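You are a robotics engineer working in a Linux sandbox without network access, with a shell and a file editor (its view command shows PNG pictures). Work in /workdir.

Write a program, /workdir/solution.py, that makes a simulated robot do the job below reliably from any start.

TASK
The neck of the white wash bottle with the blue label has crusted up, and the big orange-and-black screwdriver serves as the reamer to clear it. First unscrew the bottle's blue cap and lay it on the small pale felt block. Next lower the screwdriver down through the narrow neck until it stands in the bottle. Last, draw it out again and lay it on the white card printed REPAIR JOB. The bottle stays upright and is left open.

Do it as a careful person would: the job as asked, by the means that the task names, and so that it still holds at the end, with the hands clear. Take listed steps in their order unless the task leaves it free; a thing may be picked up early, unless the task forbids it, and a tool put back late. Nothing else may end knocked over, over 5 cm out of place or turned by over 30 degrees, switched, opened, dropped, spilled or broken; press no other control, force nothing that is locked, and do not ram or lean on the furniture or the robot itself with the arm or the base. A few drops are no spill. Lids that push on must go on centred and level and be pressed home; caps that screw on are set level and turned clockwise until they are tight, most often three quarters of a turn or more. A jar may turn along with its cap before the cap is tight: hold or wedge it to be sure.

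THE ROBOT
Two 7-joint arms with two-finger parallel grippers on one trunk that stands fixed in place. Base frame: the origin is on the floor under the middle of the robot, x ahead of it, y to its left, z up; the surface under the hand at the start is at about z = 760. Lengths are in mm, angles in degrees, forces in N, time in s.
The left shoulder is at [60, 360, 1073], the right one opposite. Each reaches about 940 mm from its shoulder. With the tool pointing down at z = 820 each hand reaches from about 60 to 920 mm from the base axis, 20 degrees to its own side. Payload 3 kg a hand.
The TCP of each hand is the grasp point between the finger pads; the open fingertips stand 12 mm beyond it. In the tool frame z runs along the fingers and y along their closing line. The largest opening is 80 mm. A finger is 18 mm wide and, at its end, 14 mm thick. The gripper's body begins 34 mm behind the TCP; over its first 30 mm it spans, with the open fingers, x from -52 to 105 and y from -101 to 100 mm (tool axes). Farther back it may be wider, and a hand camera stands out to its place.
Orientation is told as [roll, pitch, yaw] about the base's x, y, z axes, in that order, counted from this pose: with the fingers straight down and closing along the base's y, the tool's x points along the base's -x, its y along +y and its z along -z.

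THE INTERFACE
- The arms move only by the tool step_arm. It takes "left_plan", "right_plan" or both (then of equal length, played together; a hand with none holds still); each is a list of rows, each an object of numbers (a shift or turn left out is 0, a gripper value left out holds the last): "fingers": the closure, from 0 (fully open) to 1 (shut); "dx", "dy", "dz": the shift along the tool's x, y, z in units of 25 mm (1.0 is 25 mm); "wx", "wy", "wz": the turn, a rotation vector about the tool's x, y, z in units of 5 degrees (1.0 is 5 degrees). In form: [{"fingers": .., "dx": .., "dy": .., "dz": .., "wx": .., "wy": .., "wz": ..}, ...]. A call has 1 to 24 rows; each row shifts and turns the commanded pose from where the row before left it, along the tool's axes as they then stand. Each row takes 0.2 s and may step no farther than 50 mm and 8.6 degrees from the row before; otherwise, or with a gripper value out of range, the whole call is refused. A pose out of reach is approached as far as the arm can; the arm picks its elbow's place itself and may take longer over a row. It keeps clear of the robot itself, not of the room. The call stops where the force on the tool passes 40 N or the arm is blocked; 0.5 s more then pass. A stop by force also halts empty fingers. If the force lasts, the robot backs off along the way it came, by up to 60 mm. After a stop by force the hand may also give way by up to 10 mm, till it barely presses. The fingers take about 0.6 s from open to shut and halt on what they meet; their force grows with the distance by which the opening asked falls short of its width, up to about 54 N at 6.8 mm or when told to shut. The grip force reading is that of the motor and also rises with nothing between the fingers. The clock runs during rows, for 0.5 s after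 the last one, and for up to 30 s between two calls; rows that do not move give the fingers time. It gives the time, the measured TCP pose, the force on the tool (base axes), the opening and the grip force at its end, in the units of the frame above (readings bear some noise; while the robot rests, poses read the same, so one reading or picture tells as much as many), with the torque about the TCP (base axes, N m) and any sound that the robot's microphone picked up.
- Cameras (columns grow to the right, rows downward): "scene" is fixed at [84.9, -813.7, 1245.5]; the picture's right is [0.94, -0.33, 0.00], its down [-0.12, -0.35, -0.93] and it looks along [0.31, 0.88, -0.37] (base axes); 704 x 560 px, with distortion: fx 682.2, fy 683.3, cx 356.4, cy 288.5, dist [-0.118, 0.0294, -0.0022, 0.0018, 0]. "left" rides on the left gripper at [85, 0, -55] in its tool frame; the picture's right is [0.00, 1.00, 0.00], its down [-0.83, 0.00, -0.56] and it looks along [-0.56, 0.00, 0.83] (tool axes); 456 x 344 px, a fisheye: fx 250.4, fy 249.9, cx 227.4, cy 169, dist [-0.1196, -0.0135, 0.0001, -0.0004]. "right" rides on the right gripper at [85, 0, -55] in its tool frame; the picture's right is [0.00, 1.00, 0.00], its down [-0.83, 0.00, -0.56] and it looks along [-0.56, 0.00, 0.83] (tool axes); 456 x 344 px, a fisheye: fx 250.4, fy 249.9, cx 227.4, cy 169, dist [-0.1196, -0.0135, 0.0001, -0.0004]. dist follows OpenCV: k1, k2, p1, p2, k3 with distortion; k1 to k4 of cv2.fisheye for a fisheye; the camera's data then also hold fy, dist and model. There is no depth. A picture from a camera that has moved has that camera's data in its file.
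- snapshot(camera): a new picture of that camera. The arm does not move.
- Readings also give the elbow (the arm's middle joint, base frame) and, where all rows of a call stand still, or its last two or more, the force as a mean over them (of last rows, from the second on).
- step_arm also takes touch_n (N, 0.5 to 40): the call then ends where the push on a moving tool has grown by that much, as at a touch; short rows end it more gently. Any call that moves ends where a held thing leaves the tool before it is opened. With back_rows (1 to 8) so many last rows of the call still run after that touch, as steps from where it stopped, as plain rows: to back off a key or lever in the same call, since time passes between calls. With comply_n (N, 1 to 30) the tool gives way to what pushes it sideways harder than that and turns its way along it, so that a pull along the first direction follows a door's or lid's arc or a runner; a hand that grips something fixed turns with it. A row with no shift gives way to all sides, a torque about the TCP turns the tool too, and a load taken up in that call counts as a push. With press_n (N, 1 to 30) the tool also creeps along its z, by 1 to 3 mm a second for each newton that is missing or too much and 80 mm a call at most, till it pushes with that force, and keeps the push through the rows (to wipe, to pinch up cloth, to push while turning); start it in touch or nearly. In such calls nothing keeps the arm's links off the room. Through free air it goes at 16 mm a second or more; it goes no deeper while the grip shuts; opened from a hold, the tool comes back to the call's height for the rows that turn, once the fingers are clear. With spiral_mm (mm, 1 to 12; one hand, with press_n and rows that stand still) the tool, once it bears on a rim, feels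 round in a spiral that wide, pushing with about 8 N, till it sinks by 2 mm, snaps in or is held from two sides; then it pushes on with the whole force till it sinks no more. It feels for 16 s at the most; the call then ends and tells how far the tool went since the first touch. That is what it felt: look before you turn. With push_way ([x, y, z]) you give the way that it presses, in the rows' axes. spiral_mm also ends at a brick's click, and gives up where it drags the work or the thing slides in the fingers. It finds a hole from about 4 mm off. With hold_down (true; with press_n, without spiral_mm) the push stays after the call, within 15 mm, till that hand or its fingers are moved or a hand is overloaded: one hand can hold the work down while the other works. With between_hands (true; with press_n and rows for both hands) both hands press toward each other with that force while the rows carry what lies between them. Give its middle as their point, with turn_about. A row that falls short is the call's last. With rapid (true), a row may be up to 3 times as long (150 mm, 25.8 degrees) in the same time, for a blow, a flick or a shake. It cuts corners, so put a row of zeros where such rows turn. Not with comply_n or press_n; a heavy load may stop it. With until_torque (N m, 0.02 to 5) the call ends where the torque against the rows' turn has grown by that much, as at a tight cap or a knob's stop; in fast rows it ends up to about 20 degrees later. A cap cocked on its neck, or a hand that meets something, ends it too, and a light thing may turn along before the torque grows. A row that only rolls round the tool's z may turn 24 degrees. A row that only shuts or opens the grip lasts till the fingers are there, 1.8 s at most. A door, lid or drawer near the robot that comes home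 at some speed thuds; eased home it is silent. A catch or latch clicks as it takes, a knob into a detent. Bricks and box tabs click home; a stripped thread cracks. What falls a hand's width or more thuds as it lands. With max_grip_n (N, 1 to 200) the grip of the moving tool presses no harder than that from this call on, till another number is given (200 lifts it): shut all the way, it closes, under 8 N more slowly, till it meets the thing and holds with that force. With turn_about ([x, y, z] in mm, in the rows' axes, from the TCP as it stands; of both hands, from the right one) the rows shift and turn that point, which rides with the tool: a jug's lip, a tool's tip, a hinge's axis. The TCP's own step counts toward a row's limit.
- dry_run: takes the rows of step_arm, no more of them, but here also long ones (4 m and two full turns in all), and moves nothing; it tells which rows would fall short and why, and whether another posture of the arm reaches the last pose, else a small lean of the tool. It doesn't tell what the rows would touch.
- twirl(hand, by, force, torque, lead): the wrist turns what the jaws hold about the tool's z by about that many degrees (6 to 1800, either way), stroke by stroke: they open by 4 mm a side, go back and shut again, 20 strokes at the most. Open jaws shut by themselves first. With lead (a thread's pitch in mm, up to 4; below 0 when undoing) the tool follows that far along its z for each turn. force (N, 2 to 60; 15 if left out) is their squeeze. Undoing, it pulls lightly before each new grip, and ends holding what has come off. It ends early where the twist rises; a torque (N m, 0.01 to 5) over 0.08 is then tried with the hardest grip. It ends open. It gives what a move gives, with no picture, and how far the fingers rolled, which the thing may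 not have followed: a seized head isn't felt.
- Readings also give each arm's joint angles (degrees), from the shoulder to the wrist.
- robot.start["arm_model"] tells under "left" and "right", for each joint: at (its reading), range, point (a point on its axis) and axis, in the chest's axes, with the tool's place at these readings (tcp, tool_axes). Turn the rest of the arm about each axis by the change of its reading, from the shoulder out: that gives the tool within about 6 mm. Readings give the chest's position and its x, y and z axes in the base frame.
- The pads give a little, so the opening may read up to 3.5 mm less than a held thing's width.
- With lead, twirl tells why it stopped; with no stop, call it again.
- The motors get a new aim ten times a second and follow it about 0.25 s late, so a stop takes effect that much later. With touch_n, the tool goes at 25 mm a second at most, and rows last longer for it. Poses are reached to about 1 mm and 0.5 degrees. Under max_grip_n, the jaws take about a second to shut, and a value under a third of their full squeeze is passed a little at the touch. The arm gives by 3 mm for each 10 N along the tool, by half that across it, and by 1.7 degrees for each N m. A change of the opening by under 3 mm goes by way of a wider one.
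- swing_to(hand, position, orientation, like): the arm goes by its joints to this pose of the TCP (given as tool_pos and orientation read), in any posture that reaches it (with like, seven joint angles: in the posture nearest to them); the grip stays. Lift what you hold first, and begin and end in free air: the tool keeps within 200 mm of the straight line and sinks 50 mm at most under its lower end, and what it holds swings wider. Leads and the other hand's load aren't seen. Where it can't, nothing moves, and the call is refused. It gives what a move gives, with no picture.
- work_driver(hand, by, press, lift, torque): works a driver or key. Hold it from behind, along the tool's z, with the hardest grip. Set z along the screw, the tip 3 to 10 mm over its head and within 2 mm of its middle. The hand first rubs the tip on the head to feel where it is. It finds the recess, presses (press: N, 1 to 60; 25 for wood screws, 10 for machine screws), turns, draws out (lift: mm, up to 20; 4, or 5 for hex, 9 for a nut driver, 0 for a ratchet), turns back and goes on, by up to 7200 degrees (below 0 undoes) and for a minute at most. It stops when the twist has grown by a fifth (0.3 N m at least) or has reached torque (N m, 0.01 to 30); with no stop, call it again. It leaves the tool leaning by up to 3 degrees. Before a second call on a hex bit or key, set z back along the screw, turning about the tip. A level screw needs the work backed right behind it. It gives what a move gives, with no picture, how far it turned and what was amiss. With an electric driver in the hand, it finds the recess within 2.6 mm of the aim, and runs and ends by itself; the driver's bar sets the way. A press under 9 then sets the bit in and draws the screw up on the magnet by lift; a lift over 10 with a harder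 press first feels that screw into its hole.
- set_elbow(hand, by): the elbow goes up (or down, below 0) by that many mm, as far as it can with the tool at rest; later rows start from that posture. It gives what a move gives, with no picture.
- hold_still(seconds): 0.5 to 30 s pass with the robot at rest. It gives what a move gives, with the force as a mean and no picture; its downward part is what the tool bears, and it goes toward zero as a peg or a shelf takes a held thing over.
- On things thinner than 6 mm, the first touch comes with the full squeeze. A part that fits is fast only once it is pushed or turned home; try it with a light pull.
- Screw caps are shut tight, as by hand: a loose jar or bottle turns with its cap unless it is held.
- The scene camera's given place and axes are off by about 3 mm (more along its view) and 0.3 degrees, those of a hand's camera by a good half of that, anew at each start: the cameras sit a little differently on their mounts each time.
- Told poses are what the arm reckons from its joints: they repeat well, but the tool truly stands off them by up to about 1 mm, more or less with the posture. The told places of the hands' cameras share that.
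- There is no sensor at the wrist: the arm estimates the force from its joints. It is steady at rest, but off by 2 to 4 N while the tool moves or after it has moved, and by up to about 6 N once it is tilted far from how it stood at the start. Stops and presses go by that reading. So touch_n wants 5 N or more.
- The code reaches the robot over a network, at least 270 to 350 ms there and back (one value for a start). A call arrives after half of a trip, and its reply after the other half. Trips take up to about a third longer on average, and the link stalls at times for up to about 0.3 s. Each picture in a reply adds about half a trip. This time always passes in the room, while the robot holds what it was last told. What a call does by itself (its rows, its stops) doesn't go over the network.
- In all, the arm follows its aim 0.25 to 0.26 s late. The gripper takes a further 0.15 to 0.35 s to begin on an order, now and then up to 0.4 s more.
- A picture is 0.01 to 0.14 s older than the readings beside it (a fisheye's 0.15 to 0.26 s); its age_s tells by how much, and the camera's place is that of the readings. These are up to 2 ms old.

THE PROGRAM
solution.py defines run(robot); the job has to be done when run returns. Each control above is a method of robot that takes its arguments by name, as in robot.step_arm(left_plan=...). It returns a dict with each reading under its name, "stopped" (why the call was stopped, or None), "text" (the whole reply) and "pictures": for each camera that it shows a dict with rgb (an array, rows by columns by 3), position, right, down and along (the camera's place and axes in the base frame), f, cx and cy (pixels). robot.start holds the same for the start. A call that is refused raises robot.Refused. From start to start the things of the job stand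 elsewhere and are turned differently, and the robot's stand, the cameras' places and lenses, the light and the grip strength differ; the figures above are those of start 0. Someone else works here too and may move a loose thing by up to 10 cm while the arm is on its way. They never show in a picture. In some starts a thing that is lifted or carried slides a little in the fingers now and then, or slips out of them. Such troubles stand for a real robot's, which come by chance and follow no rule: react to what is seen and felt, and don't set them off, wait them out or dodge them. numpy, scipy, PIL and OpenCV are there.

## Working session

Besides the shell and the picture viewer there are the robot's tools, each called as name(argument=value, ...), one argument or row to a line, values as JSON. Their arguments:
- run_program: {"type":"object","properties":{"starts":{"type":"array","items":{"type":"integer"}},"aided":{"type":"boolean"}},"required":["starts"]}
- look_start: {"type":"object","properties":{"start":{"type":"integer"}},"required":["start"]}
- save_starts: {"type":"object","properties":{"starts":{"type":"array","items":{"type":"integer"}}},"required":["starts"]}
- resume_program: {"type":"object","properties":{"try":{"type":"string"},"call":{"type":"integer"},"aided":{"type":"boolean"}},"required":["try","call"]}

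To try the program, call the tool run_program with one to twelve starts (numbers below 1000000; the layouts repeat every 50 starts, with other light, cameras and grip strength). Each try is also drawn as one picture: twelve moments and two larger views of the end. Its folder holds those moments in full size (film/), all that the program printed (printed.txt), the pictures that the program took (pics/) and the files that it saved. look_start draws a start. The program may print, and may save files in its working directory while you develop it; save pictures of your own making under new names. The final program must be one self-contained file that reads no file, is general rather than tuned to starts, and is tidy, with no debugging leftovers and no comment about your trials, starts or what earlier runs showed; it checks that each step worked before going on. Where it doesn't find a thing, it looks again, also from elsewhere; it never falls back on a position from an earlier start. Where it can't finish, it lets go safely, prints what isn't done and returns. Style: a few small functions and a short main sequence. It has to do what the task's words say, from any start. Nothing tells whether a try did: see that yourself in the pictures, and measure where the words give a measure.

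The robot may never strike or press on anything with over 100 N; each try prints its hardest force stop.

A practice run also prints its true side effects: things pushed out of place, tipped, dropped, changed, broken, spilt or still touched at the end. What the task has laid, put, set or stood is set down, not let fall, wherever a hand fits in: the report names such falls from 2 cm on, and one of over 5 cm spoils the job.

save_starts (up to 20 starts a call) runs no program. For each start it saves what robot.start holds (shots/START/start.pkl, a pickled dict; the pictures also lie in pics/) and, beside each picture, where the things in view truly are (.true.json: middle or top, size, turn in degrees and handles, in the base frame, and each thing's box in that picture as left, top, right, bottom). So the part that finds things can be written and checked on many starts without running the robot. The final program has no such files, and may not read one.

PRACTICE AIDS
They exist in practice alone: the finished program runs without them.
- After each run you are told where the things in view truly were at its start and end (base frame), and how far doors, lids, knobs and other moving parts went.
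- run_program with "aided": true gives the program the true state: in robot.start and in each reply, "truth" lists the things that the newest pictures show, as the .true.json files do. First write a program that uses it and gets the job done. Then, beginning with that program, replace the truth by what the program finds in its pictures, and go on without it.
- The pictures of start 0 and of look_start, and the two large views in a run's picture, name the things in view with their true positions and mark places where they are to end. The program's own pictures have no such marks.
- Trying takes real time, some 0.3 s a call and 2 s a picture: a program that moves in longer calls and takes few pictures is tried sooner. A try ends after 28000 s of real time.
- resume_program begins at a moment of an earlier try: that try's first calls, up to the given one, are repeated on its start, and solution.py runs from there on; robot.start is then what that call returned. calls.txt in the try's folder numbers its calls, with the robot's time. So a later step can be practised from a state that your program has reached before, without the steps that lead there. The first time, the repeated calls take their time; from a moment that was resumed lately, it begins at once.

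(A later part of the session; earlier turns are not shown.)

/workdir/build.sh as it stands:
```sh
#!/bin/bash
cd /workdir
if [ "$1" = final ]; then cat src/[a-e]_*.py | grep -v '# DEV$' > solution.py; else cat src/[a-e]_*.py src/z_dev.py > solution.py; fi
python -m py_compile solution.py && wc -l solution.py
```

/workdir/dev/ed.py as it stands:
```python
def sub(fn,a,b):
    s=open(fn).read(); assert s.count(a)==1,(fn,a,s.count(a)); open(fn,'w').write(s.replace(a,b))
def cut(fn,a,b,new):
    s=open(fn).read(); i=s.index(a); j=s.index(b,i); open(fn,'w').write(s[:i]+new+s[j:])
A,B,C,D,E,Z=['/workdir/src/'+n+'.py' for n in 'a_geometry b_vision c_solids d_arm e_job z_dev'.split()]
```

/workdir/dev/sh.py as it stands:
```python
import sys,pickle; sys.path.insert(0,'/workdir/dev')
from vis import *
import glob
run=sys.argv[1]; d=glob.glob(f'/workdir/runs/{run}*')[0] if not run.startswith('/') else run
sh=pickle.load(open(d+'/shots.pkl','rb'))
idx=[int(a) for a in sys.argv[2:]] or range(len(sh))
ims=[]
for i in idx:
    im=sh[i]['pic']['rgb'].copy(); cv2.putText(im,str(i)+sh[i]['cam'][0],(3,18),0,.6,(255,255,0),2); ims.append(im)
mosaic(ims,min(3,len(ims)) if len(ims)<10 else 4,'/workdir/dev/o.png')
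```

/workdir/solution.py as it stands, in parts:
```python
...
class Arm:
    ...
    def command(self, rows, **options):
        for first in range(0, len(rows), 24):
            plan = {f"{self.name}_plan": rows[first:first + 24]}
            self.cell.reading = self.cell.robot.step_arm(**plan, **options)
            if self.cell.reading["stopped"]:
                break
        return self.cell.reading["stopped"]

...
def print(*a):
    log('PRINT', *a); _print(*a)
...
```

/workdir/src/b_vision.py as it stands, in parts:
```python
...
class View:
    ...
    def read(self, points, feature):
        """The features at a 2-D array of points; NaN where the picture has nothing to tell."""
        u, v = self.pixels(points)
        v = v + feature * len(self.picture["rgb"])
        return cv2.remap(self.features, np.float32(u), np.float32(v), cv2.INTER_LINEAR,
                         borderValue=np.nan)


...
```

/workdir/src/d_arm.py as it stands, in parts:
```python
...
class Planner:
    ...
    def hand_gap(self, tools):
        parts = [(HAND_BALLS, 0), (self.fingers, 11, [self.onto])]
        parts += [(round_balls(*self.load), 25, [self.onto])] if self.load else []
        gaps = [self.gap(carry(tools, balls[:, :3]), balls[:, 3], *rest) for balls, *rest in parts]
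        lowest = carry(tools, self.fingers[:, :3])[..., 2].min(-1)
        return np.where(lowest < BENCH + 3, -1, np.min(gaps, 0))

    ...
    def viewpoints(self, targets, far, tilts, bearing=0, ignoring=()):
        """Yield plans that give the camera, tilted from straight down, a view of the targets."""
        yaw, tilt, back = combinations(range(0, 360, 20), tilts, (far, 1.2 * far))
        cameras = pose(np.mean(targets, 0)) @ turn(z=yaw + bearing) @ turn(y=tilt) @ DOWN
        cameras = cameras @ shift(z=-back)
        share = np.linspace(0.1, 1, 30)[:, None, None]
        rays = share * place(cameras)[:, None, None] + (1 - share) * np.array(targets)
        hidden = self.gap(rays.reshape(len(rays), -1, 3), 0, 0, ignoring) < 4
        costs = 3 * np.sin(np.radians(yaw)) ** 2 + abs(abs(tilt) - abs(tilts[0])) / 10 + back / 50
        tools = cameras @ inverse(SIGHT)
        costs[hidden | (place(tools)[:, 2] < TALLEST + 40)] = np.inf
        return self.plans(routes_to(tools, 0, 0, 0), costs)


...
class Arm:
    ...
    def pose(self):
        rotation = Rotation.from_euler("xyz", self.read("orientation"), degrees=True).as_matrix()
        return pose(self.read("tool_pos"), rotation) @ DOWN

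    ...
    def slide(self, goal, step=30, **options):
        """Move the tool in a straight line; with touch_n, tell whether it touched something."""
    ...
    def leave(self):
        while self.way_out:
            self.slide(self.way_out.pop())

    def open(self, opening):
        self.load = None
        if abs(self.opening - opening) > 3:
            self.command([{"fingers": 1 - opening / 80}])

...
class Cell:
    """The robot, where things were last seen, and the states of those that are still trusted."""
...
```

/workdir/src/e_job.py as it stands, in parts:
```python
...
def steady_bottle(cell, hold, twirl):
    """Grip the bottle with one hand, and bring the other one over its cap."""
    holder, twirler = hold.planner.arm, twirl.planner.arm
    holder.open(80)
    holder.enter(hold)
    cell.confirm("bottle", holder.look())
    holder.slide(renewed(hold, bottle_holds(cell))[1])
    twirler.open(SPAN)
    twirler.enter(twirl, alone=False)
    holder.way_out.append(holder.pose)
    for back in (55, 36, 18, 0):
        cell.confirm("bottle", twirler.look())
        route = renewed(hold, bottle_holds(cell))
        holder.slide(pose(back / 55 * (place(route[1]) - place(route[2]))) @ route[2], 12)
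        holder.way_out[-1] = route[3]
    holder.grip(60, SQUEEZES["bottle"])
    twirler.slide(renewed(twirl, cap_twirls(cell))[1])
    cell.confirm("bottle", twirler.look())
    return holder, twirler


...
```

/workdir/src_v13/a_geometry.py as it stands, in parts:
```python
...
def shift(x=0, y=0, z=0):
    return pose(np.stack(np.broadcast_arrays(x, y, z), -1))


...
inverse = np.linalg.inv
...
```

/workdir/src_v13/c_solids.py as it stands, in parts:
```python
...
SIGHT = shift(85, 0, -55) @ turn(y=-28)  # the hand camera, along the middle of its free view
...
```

View /workdir/dev/o.png

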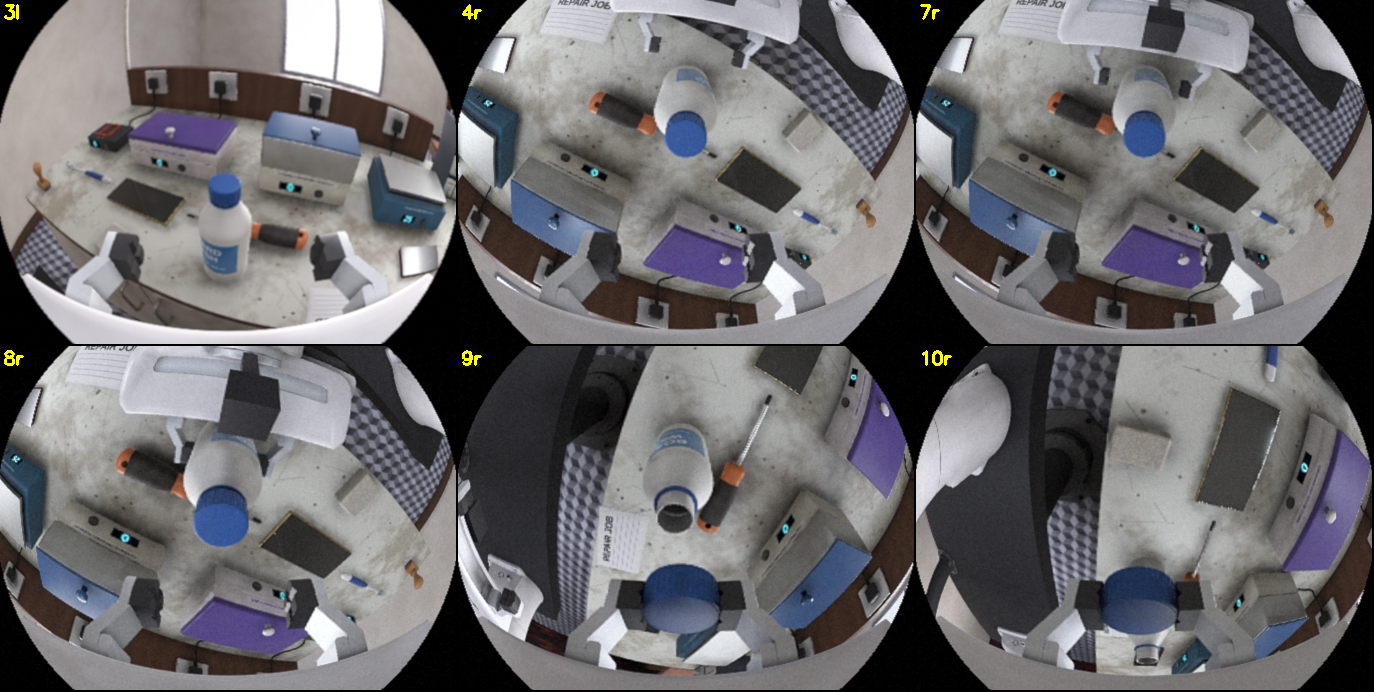

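```bash
cd /workdir; sed -n 1,45p runs/018_start103/calls.txt | cut -c1-160; grep -n "twirl" runs/014_start61/calls.txt runs/0*_start61/calls.txt | cut -c1-200
```

```text
1 3.5 s swing_to
2 5.7 s swing_to
3 6.0 s snapshot
4 8.8 s swing_to
5 9.1 s snapshot
6 16.0 s swing_to
7 16.4 s snapshot
8 26.1 s swing_to
9 28.9 s swing_to
10 29.2 s snapshot
11 31.5 s step_arm
12 33.7 s step_arm
13 36.5 s swing_to
14 38.8 s swing_to
15 39.1 s snapshot
16 40.5 s step_arm
17 40.8 s snapshot
18 42.3 s step_arm
19 42.6 s snapshot
20 44.1 s step_arm
21 44.5 s snapshot
22 46.0 s step_arm
23 48.3 s step_arm
24 50.3 s step_arm
25 50.6 s snapshot
26 52.0 s step_arm
27 53.8 s step_arm
28 56.0 s step_arm
29 88.8 s twirl
30 90.2 s step_arm
31 91.6 s step_arm
32 92.8 s step_arm
33 95.0 s step_arm
34 95.4 s snapshot
35 99.8 s swing_to
36 102.0 s swing_to
37 104.2 s swing_to
38 106.5 s swing_to
39 109.3 s swing_to
40 112.0 s swing_to
41 114.7 s swing_to
42 117.2 s swing_to
43 119.8 s swing_to
44 120.1 s snapshot
45 122.2 s step_arm
runs/014_start61/calls.txt:27:27 86.6 s twirl
runs/014_start61/calls.txt:27:27 86.6 s twirl
```

```bash
cd /workdir; cat src/a_geometry.py src/b_vision.py src/c_solids.py src/d_arm.py src/e_job.py | grep -v '# DEV$' > solution.py; cat >> solution.py <<'E'

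def run(robot):
    cell = Cell(robot)
    L, R = cell.arms
    def show(tag):
        for cam in ("left", "scene"):
            r = robot.snapshot(camera=cam)
            t = [t for t in r.get("truth") or [] if 'wash bottle' in t['name']]
            print(tag, cam, t and {k: t[0][k] for k in ('centre', 'yaw', 'tilt', 'foot_top_z')}, 'L', L.read('tool_pos'), L.read('wrist_force'), L.opening, 'R', R.read('tool_pos'), R.read('wrist_force'))
    show('twirled')
    R.slide(shift(z=70) @ R.pose); show('lifted')
    L.open(80); show('opened')
    L.slide(pose((292 - 344, 133 - 152, 0)) @ L.pose); show('back')
    L.slide(pose((221 - 292, 109 - 133, 165)) @ L.pose); show('up')
E
```

```text
(no output)
```

resume_program(
  try="018_start103",
  call=29,
  aided=true,
)

```text
start 103: the program ran to its end; ended at 100 s after 14 calls; force stops 0; side effects: wash bottle/cap is still touched; picture: runs/019_start103/film.png
truly, at the start (base frame, mm): board wash bottle middle [348.0, 156.0, 839.0], turned -127.0 degrees; felt polishing block middle [307.0, 338.0, 772.0], turned -7.0 degrees; cross screwdriver middle [420.0, 150.0, 775.0], turned 90.0 degrees; wash bottle top [348.0, 156.0, 764.0], turned -127.0 degrees; index card middle [313.0, -41.0, 761.0], turned 96.0 degrees; blue bottle cap middle [348.0, 156.0, 913.0], turned -127.0 degrees; ultrasonic bath lid middle [579.0, 70.0, 883.0], turned to -0.0 degrees (shut 0.0, open 105.0); ultrasonic bath key middle [526.0, 40.0, 787.0], slid to -0.0 (shut 0.0, open 2.0); curing box lid middle [580.0, 340.0, 836.0], turned to -0.0 degrees (shut 0.0, open 105.0); steel ultrasonic bath middle [580.0, 70.0, 820.0], turned 90.0 degrees; screen heater key middle [503.0, -230.0, 788.0], slid to -0.0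 (shut 0.0, open 2.0); blue screen heater middle [580.0, -200.0, 800.0], turned 90.0 degrees; cracked screen middle [415.0, -230.0, 768.0], turned 94.0 degrees; red broken phone middle [415.0, -230.0, 763.0], turned 94.0 degrees; curing box key middle [516.0, 310.0, 785.0], slid to -0.0 (shut 0.0, open 2.0); white UV curing box middle [580.0, 340.0, 794.0], turned 90.0 degrees
truly, at the end (base frame, mm): board wash bottle middle [349.0, 150.0, 839.0], turned -127.0 degrees; felt polishing block middle [307.0, 338.0, 772.0], turned -7.0 degrees; cross screwdriver middle [420.0, 150.0, 775.0], turned 90.0 degrees; wash bottle top [349.0, 150.0, 764.0], turned -127.0 degrees; index card middle [313.0, -41.0, 761.0], turned 96.0 degrees; blue bottle cap middle [349.0, 153.0, 993.0], turned -45.0 degrees; ultrasonic bath lid middle [579.0, 70.0, 883.0], turned to -0.0 degrees (shut 0.0, open 105.0); ultrasonic bath key middle [526.0, 40.0, 787.0], slid to -0.0 (shut 0.0, open 2.0); clear glass guard middle [425.0, 350.0, 769.0], turned 87.0 degrees; curing box key middle [516.0, 310.0, 785.0], slid to -0.0 (shut 0.0, open 2.0); gold phone middle [425.0, 350.0, 764.0], turned 87.0 degrees; steel ultrasonic bath middle [580.0, 70.0, 820.0], turned 90.0 degrees; curing box lid middle [580.0, 340.0, 836.0], turned to -0.0 degrees (shut 0.0, open 105.0); white UV curing box middle [580.0, 340.0, 794.0], turned 90.0 degrees; cracked screen middle [415.0, -230.0, 768.0], turned 94.0 degrees; red broken phone middle [415.0, -230.0, 763.0], turned 94.0 degrees
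truly, parts that move: ultrasonic bath lid turns from 0 (shut) to 105 (open) degrees: -0 at the start, -0 to -0 on the way, -0 at the end; ultrasonic bath key slides from 0 (shut) to 2 (open) mm: -0 at the start, -0 to -0 on the way, -0 at the end; curing box lid turns from 0 (shut) to 105 (open) degrees: -0 at the start, -0 to -0 on the way, -0 at the end; screen heater key slides from 0 (shut) to 2 (open) mm: -0 at the start, -0 to -0 on the way, -0 at the end; curing box key slides from 0 (shut) to 2 (open) mm: -0 at the start, -0 to -0 on the way, -0 at the end; battery charger key slides from 0 (shut) to 2 (open) mm: -0 at the start, -0 to -0 on the way, -0 at the end; mics drawer slides from 0 (shut) to 95 (open) mm: 0 at the start, 0 to 0 on the way, 0 at the end; ports drawer slides from 0 (shut) to 95 (open) mm: 0 at the start, 0 to 0 on the way, 0 at the end
twirled left {'centre': [349.0, 153.0, 839.0], 'yaw': -127.0, 'tilt': 1, 'foot_top_z': [760.0, 919.0]} L [344.1 151.5 822.6] [-1.5 -3.1  0.8] 59.2 R [349.4 153.2 927.9] [ 2.   0.5 -2.1]
twirled scene {'centre': [349.0, 153.0, 839.0], 'yaw': -127.0, 'tilt': 1, 'foot_top_z': [760.0, 919.0]} L [344.1 151.5 822.6] [-1.5 -3.1  0.8] 59.2 R [349.4 153.2 927.9] [ 2.   0.5 -2.1]
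lifted left {'centre': [349.0, 153.0, 839.0], 'yaw': -127.0, 'tilt': 1, 'foot_top_z': [760.0, 919.0]} L [344.2 151.5 822.6] [-0.3 -3.   0.7] 59.2 R [349.6 152.9 997.9] [ 1.5  0.3 -2.5]
lifted scene {'centre': [349.0, 153.0, 839.0], 'yaw': -127.0, 'tilt': 1, 'foot_top_z': [760.0, 919.0]} L [344.2 151.5 822.6] [-0.3 -3.   0.7] 59.2 R [349.6 152.9 997.9] [ 1.5  0.3 -2.5]
opened left {'centre': [349.0, 150.0, 839.0], 'yaw': -127.0, 'tilt': 0, 'foot_top_z': [760.0, 918.0]} L [344.2 151.5 822.6] [-0.3 -2.7  1.5] 79.9 R [349.5 153.1 997.8] [ 1.7  0.3 -2. ]
opened scene {'centre': [349.0, 150.0, 839.0], 'yaw': -127.0, 'tilt': 0, 'foot_top_z': [760.0, 918.0]} L [344.2 151.5 822.6] [-0.3 -2.7  1.5] 79.9 R [349.5 153.1 997.8] [ 1.7  0.3 -2. ]
back left {'centre': [349.0, 150.0, 839.0], 'yaw': -127.0, 'tilt': 0, 'foot_top_z': [760.0, 918.0]} L [292.  132.3 822.7] [ 0.5 -1.5  1. ] 79.9 R [349.5 153.2 997.7] [ 1.3  0.  -1.2]
back scene {'centre': [349.0, 150.0, 839.0], 'yaw': -127.0, 'tilt': 0, 'foot_top_z': [760.0, 918.0]} L [292.  132.3 822.7] [ 0.5 -1.5  1. ] 79.9 R [349.5 153.2 997.7] [ 1.3  0.  -1.2]
up left {'centre': [349.0, 150.0, 839.0], 'yaw': -127.0, 'tilt': 0, 'foot_top_z': [760.0, 918.0]} L [221.2 108.7 987.4] [-1.  -3.1  0.2] 79.9 R [349.5 153.  997.8] [ 1.1  1.  -0.6]
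up scene {'centre': [349.0, 150.0, 839.0], 'yaw': -127.0, 'tilt': 0, 'foot_top_z': [760.0, 918.0]} L [221.2 108.7 987.4] [-1.  -3.1  0.2] 79.9 R [349.5 153.  997.8] [ 1.1  1.  -0.6]
```

```bash
cd /workdir; python - <<'E'
s=open('solution.py').read()
s=s.replace("""    L.open(80); show('opened')
    L.slide(pose((292 - 344, 133 - 152, 0)) @ L.pose); show('back')
    L.slide(pose((221 - 292, 109 - 133, 165)) @ L.pose); show('up')
""","""    L.command([{"fingers": 1}] * 2, max_grip_n=5); show('eased')
    L.open(64); show('64')
    L.open(80); show('opened')
""").replace('for cam in ("left", "scene")','for cam in ("left",)')
open('solution.py','w').write(s)
E
```

```text
(no output)
```

resume_program(
  try="018_start103",
  call=29,
  aided=true,
)

```text
start 103: the program ran to its end; ended at 97 s after 9 calls; force stops 0; side effects: wash bottle/cap is still touched; picture: runs/020_start103/film.png
truly, at the start (base frame, mm): board wash bottle middle [348.0, 156.0, 839.0], turned -127.0 degrees; felt polishing block middle [307.0, 338.0, 772.0], turned -7.0 degrees; cross screwdriver middle [420.0, 150.0, 775.0], turned 90.0 degrees; wash bottle top [348.0, 156.0, 764.0], turned -127.0 degrees; index card middle [313.0, -41.0, 761.0], turned 96.0 degrees; blue bottle cap middle [348.0, 156.0, 913.0], turned -127.0 degrees; ultrasonic bath lid middle [579.0, 70.0, 883.0], turned to -0.0 degrees (shut 0.0, open 105.0); ultrasonic bath key middle [526.0, 40.0, 787.0], slid to -0.0 (shut 0.0, open 2.0); curing box lid middle [580.0, 340.0, 836.0], turned to -0.0 degrees (shut 0.0, open 105.0); steel ultrasonic bath middle [580.0, 70.0, 820.0], turned 90.0 degrees; screen heater key middle [503.0, -230.0, 788.0], slid to -0.0 (shut 0.0, open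 2.0); blue screen heater middle [580.0, -200.0, 800.0], turned 90.0 degrees; cracked screen middle [415.0, -230.0, 768.0], turned 94.0 degrees; red broken phone middle [415.0, -230.0, 763.0], turned 94.0 degrees; curing box key middle [516.0, 310.0, 785.0], slid to -0.0 (shut 0.0, open 2.0); white UV curing box middle [580.0, 340.0, 794.0], turned 90.0 degrees
truly, at the end (base frame, mm): board wash bottle middle [349.0, 151.0, 839.0], turned -126.0 degrees; felt polishing block middle [307.0, 338.0, 772.0], turned -7.0 degrees; cross screwdriver middle [420.0, 150.0, 775.0], turned 90.0 degrees; wash bottle top [349.0, 151.0, 764.0], turned -126.0 degrees; index card middle [313.0, -41.0, 761.0], turned 96.0 degrees; blue bottle cap middle [349.0, 153.0, 993.0], turned -46.0 degrees; ultrasonic bath key middle [526.0, 40.0, 787.0], slid to -0.0 (shut 0.0, open 2.0); clear glass guard middle [425.0, 350.0, 769.0], turned 87.0 degrees; gold phone middle [425.0, 350.0, 764.0], turned 87.0 degrees; curing box key middle [516.0, 310.0, 785.0], slid to -0.0 (shut 0.0, open 2.0); steel ultrasonic bath middle [580.0, 70.0, 820.0], turned 90.0 degrees; ultrasonic bath lid middle [579.0, 70.0, 883.0], turned to -0.0 degrees (shut 0.0, open 105.0); curing box lid middle [580.0, 340.0, 836.0], turned to -0.0 degrees (shut 0.0, open 105.0); white UV curing box middle [580.0, 340.0, 794.0], turned 90.0 degrees; cracked screen middle [415.0, -230.0, 768.0], turned 94.0 degrees; red broken phone middle [415.0, -230.0, 763.0], turned 94.0 degrees
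truly, parts that move: ultrasonic bath lid turns from 0 (shut) to 105 (open) degrees: -0 at the start, -0 to -0 on the way, -0 at the end; ultrasonic bath key slides from 0 (shut) to 2 (open) mm: -0 at the start, -0 to -0 on the way, -0 at the end; curing box lid turns from 0 (shut) to 105 (open) degrees: -0 at the start, -0 to -0 on the way, -0 at the end; screen heater key slides from 0 (shut) to 2 (open) mm: -0 at the start, -0 to -0 on the way, -0 at the end; curing box key slides from 0 (shut) to 2 (open) mm: -0 at the start, -0 to -0 on the way, -0 at the end
twirled left {'centre': [349.0, 153.0, 839.0], 'yaw': -127.0, 'tilt': 1, 'foot_top_z': [760.0, 919.0]} L [344.1 151.5 822.5] [-0.7 -2.8  0.8] 59.2 R [349.2 153.3 928.5] [ 1.9  0.5 -2.3]
lifted left {'centre': [349.0, 153.0, 839.0], 'yaw': -127.0, 'tilt': 1, 'foot_top_z': [760.0, 919.0]} L [344.1 151.4 822.5] [ 0.3 -2.8  0.4] 59.2 R [349.  152.7 997.9] [ 0.8 -0.4 -2.3]
eased left {'centre': [349.0, 153.0, 839.0], 'yaw': -127.0, 'tilt': 1, 'foot_top_z': [760.0, 919.0]} L [344.1 151.5 822.5] [-0.3 -2.5  0.3] 59.6 R [348.9 153.  997.7] [ 0.8  0.1 -2.4]
64 left {'centre': [349.0, 151.0, 839.0], 'yaw': -126.0, 'tilt': 0, 'foot_top_z': [760.0, 918.0]} L [344.1 151.5 822.6] [ 0.4 -3.6  1.7] 64.4 R [348.9 153.  997.7] [ 1.   0.7 -1.8]
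opened left {'centre': [349.0, 151.0, 839.0], 'yaw': -126.0, 'tilt': 0, 'foot_top_z': [760.0, 918.0]} L [344.1 151.5 822.6] [ 0.4 -3.5  1.9] 79.6 R [348.9 153.  997.7] [ 1.2  0.4 -1.6]
```

```bash
cd /workdir; python dev/sh.py 018_start104 28 29 30 31 32 33; sed -n 205,236p runs/018_start104/log.txt | cut -c1-220; grep -n "recognise card" runs/018_start104/log.txt
```

```text
 49.6    err [3.2, -0.3, 0.0]
 49.6 slide R [393 74 967] miss 0.95 0.20 [4 38 31 107 52 92 38] F [-2 0 0] 
 49.6 grip right 33.00
 49.6 slide R [381 70 1101] miss 0.61 0.20 [-0 22 35 109 59 100 47] F [-2 2 -1] 
 50.1 enter L cost 7.93 [298.6 -112.4 979.5 | 170 -0 59] gap 60.20 links 73.10 [22 3 49 135 -58 46 -66]
 52.3 refused L it found no way there; nothing moved
 52.3 search blocked [387 -112 760]
 52.8 enter L cost 6.80 [428.7 329.5 1011.6 | -0 -162 -0] gap 85.21 links 73.02 [-6 -16 10 143 4 71 1]
 52.8 swing L [429 329 1012] [-5 -16 9 143 4 71 2] off 0.94 
 52.9 look 28 L t 292.40
 54.7 recognise card 0.68 lying [458.2 587.3 760.0 | -0 -0 -91] 1
 55.3 enter L cost 8.36 [488.3 196.5 994.5 | 49 -135 17] gap 15.81 links 73.09 [-3 5 13 125 28 78 38]
 55.3 swing L [488 196 994] [-2 5 12 125 28 78 38] off 0.91 
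 55.4 look 29 L t 297.20
 58.8 recognise card 1.93 lying [386.7 -110.1 760.0 | 0 0 90] 2
 58.8    WRONG card [385.0 -120.0 760.0 | 0 0 90] lying {'name': 'index card', 'centre': [385.0, -120.0, 761.0], 'size': [127.0, 76.0, 2.0], 'yaw': 90.0, 'tilt': 0, 'foot_top_z': [760.0, 762.0]}
 59.1 enter R cost 4.03 [370.7 -137.7 777.6 | 90 -155 1] gap 12.65 links 72.99 [27 16 6 156 -13 9 -15]
 59.2 swing L [476 472 1278] [-13 -25 -2 115 -1 85 1] off 1.90 
 59.2 swing R [557 -99 1213] [-14 -17 33 122 41 53 17] off 1.29 
 59.2 swing R [371 -138 968] [26 -20 10 156 4 44 -27] off 0.40 
 59.3 look 30 R t 307.90
 59.6 recognise card 0.87 lying [383.4 -121.9 760.0 | 0 0 92] 1
 59.6    WRONG card [385.0 -120.0 760.0 | 0 0 90] lying {'name': 'index card', 'centre': [385.0, -120.0, 761.0], 'size': [127.0, 76.0, 2.0], 'yaw': 90.0, 'tilt': 0, 'foot_top_z': [760.0, 762.0]}
 59.6 PRINT While trying to draw the screwdriver out and lay it on the card: the card is not to be seen where it was.
 60.0 enter L cost 8.52 [470.0 -79.7 979.5 | 25 -140 9] gap 10.95 links 72.67 [10 30 33 97 18 77 55]
 60.1 swing L [470 -80 979] [11 30 32 97 18 77 54] off 0.87 
 60.1 look 31 L t 311.80
 61.6 recognise card 2.17 lying [386.2 -118.2 760.0 | 0 0 89] 1
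 61.6    err [1.2, 1.8, 0.0]
 61.9 enter R cost 3.09 [369.7 -145.6 777.6 | 88 -156 1] gap 13.84 links 72.97 [27 15 5 157 -12 8 -15]
 62.0 swing L [476 472 1278] [-13 -25 -1 115 -1 85 1] off 1.90 
 62.0 look 32 R t 317.40
14:  5.5 recognise card 0.79 lying [387.6 -106.4 760.0 | 0 0 90] 1
24: 15.1 recognise card 1.19 lying [387.3 -112.4 760.0 | 0 0 89] 2
215: 54.7 recognise card 0.68 lying [458.2 587.3 760.0 | -0 -0 -91] 1
219: 58.8 recognise card 1.93 lying [386.7 -110.1 760.0 | 0 0 90] 2
226: 59.6 recognise card 0.87 lying [383.4 -121.9 760.0 | 0 0 92] 1
232: 61.6 recognise card 2.17 lying [386.2 -118.2 760.0 | 0 0 89] 1
237: 62.4 recognise card 1.60 lying [382.0 -121.7 760.0 | 0 0 90] 1
247: 63.1 recognise card 1.61 lying [382.2 -120.9 760.0 | 0 0 88] 1
261: 67.2 recognise card 1.41 lying [386.9 -115.8 760.0 | 0 0 90] 1
```

View /workdir/dev/o.png

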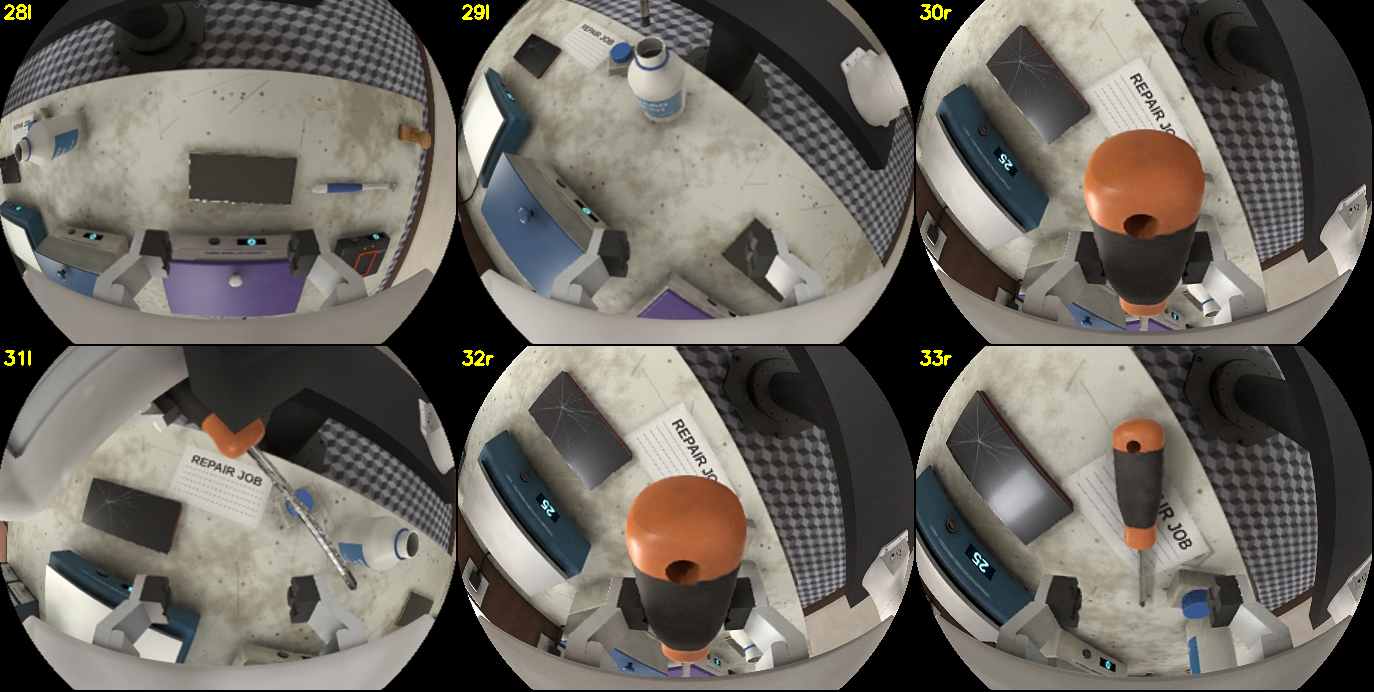

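```bash
cd /workdir; python - <<'E'
import sys; sys.path.insert(0,'dev')
from ed import *
sub(E,"""    holder.open(80)
    holder.leave()
""","""    holder.open(65)  # the bottle settles between the fingers before they leave it
    holder.open(80)
    holder.leave()
""")
sub(D,"""        tools = cameras @ inverse(SIGHT)
        costs[hidden""","""        tools = cameras @ inverse(SIGHT)
        costs += np.maximum(40 - self.hand_gap(tools), 0) / 8
        costs[hidden""")
E
./build.sh
```

```text
1289 solution.py
```

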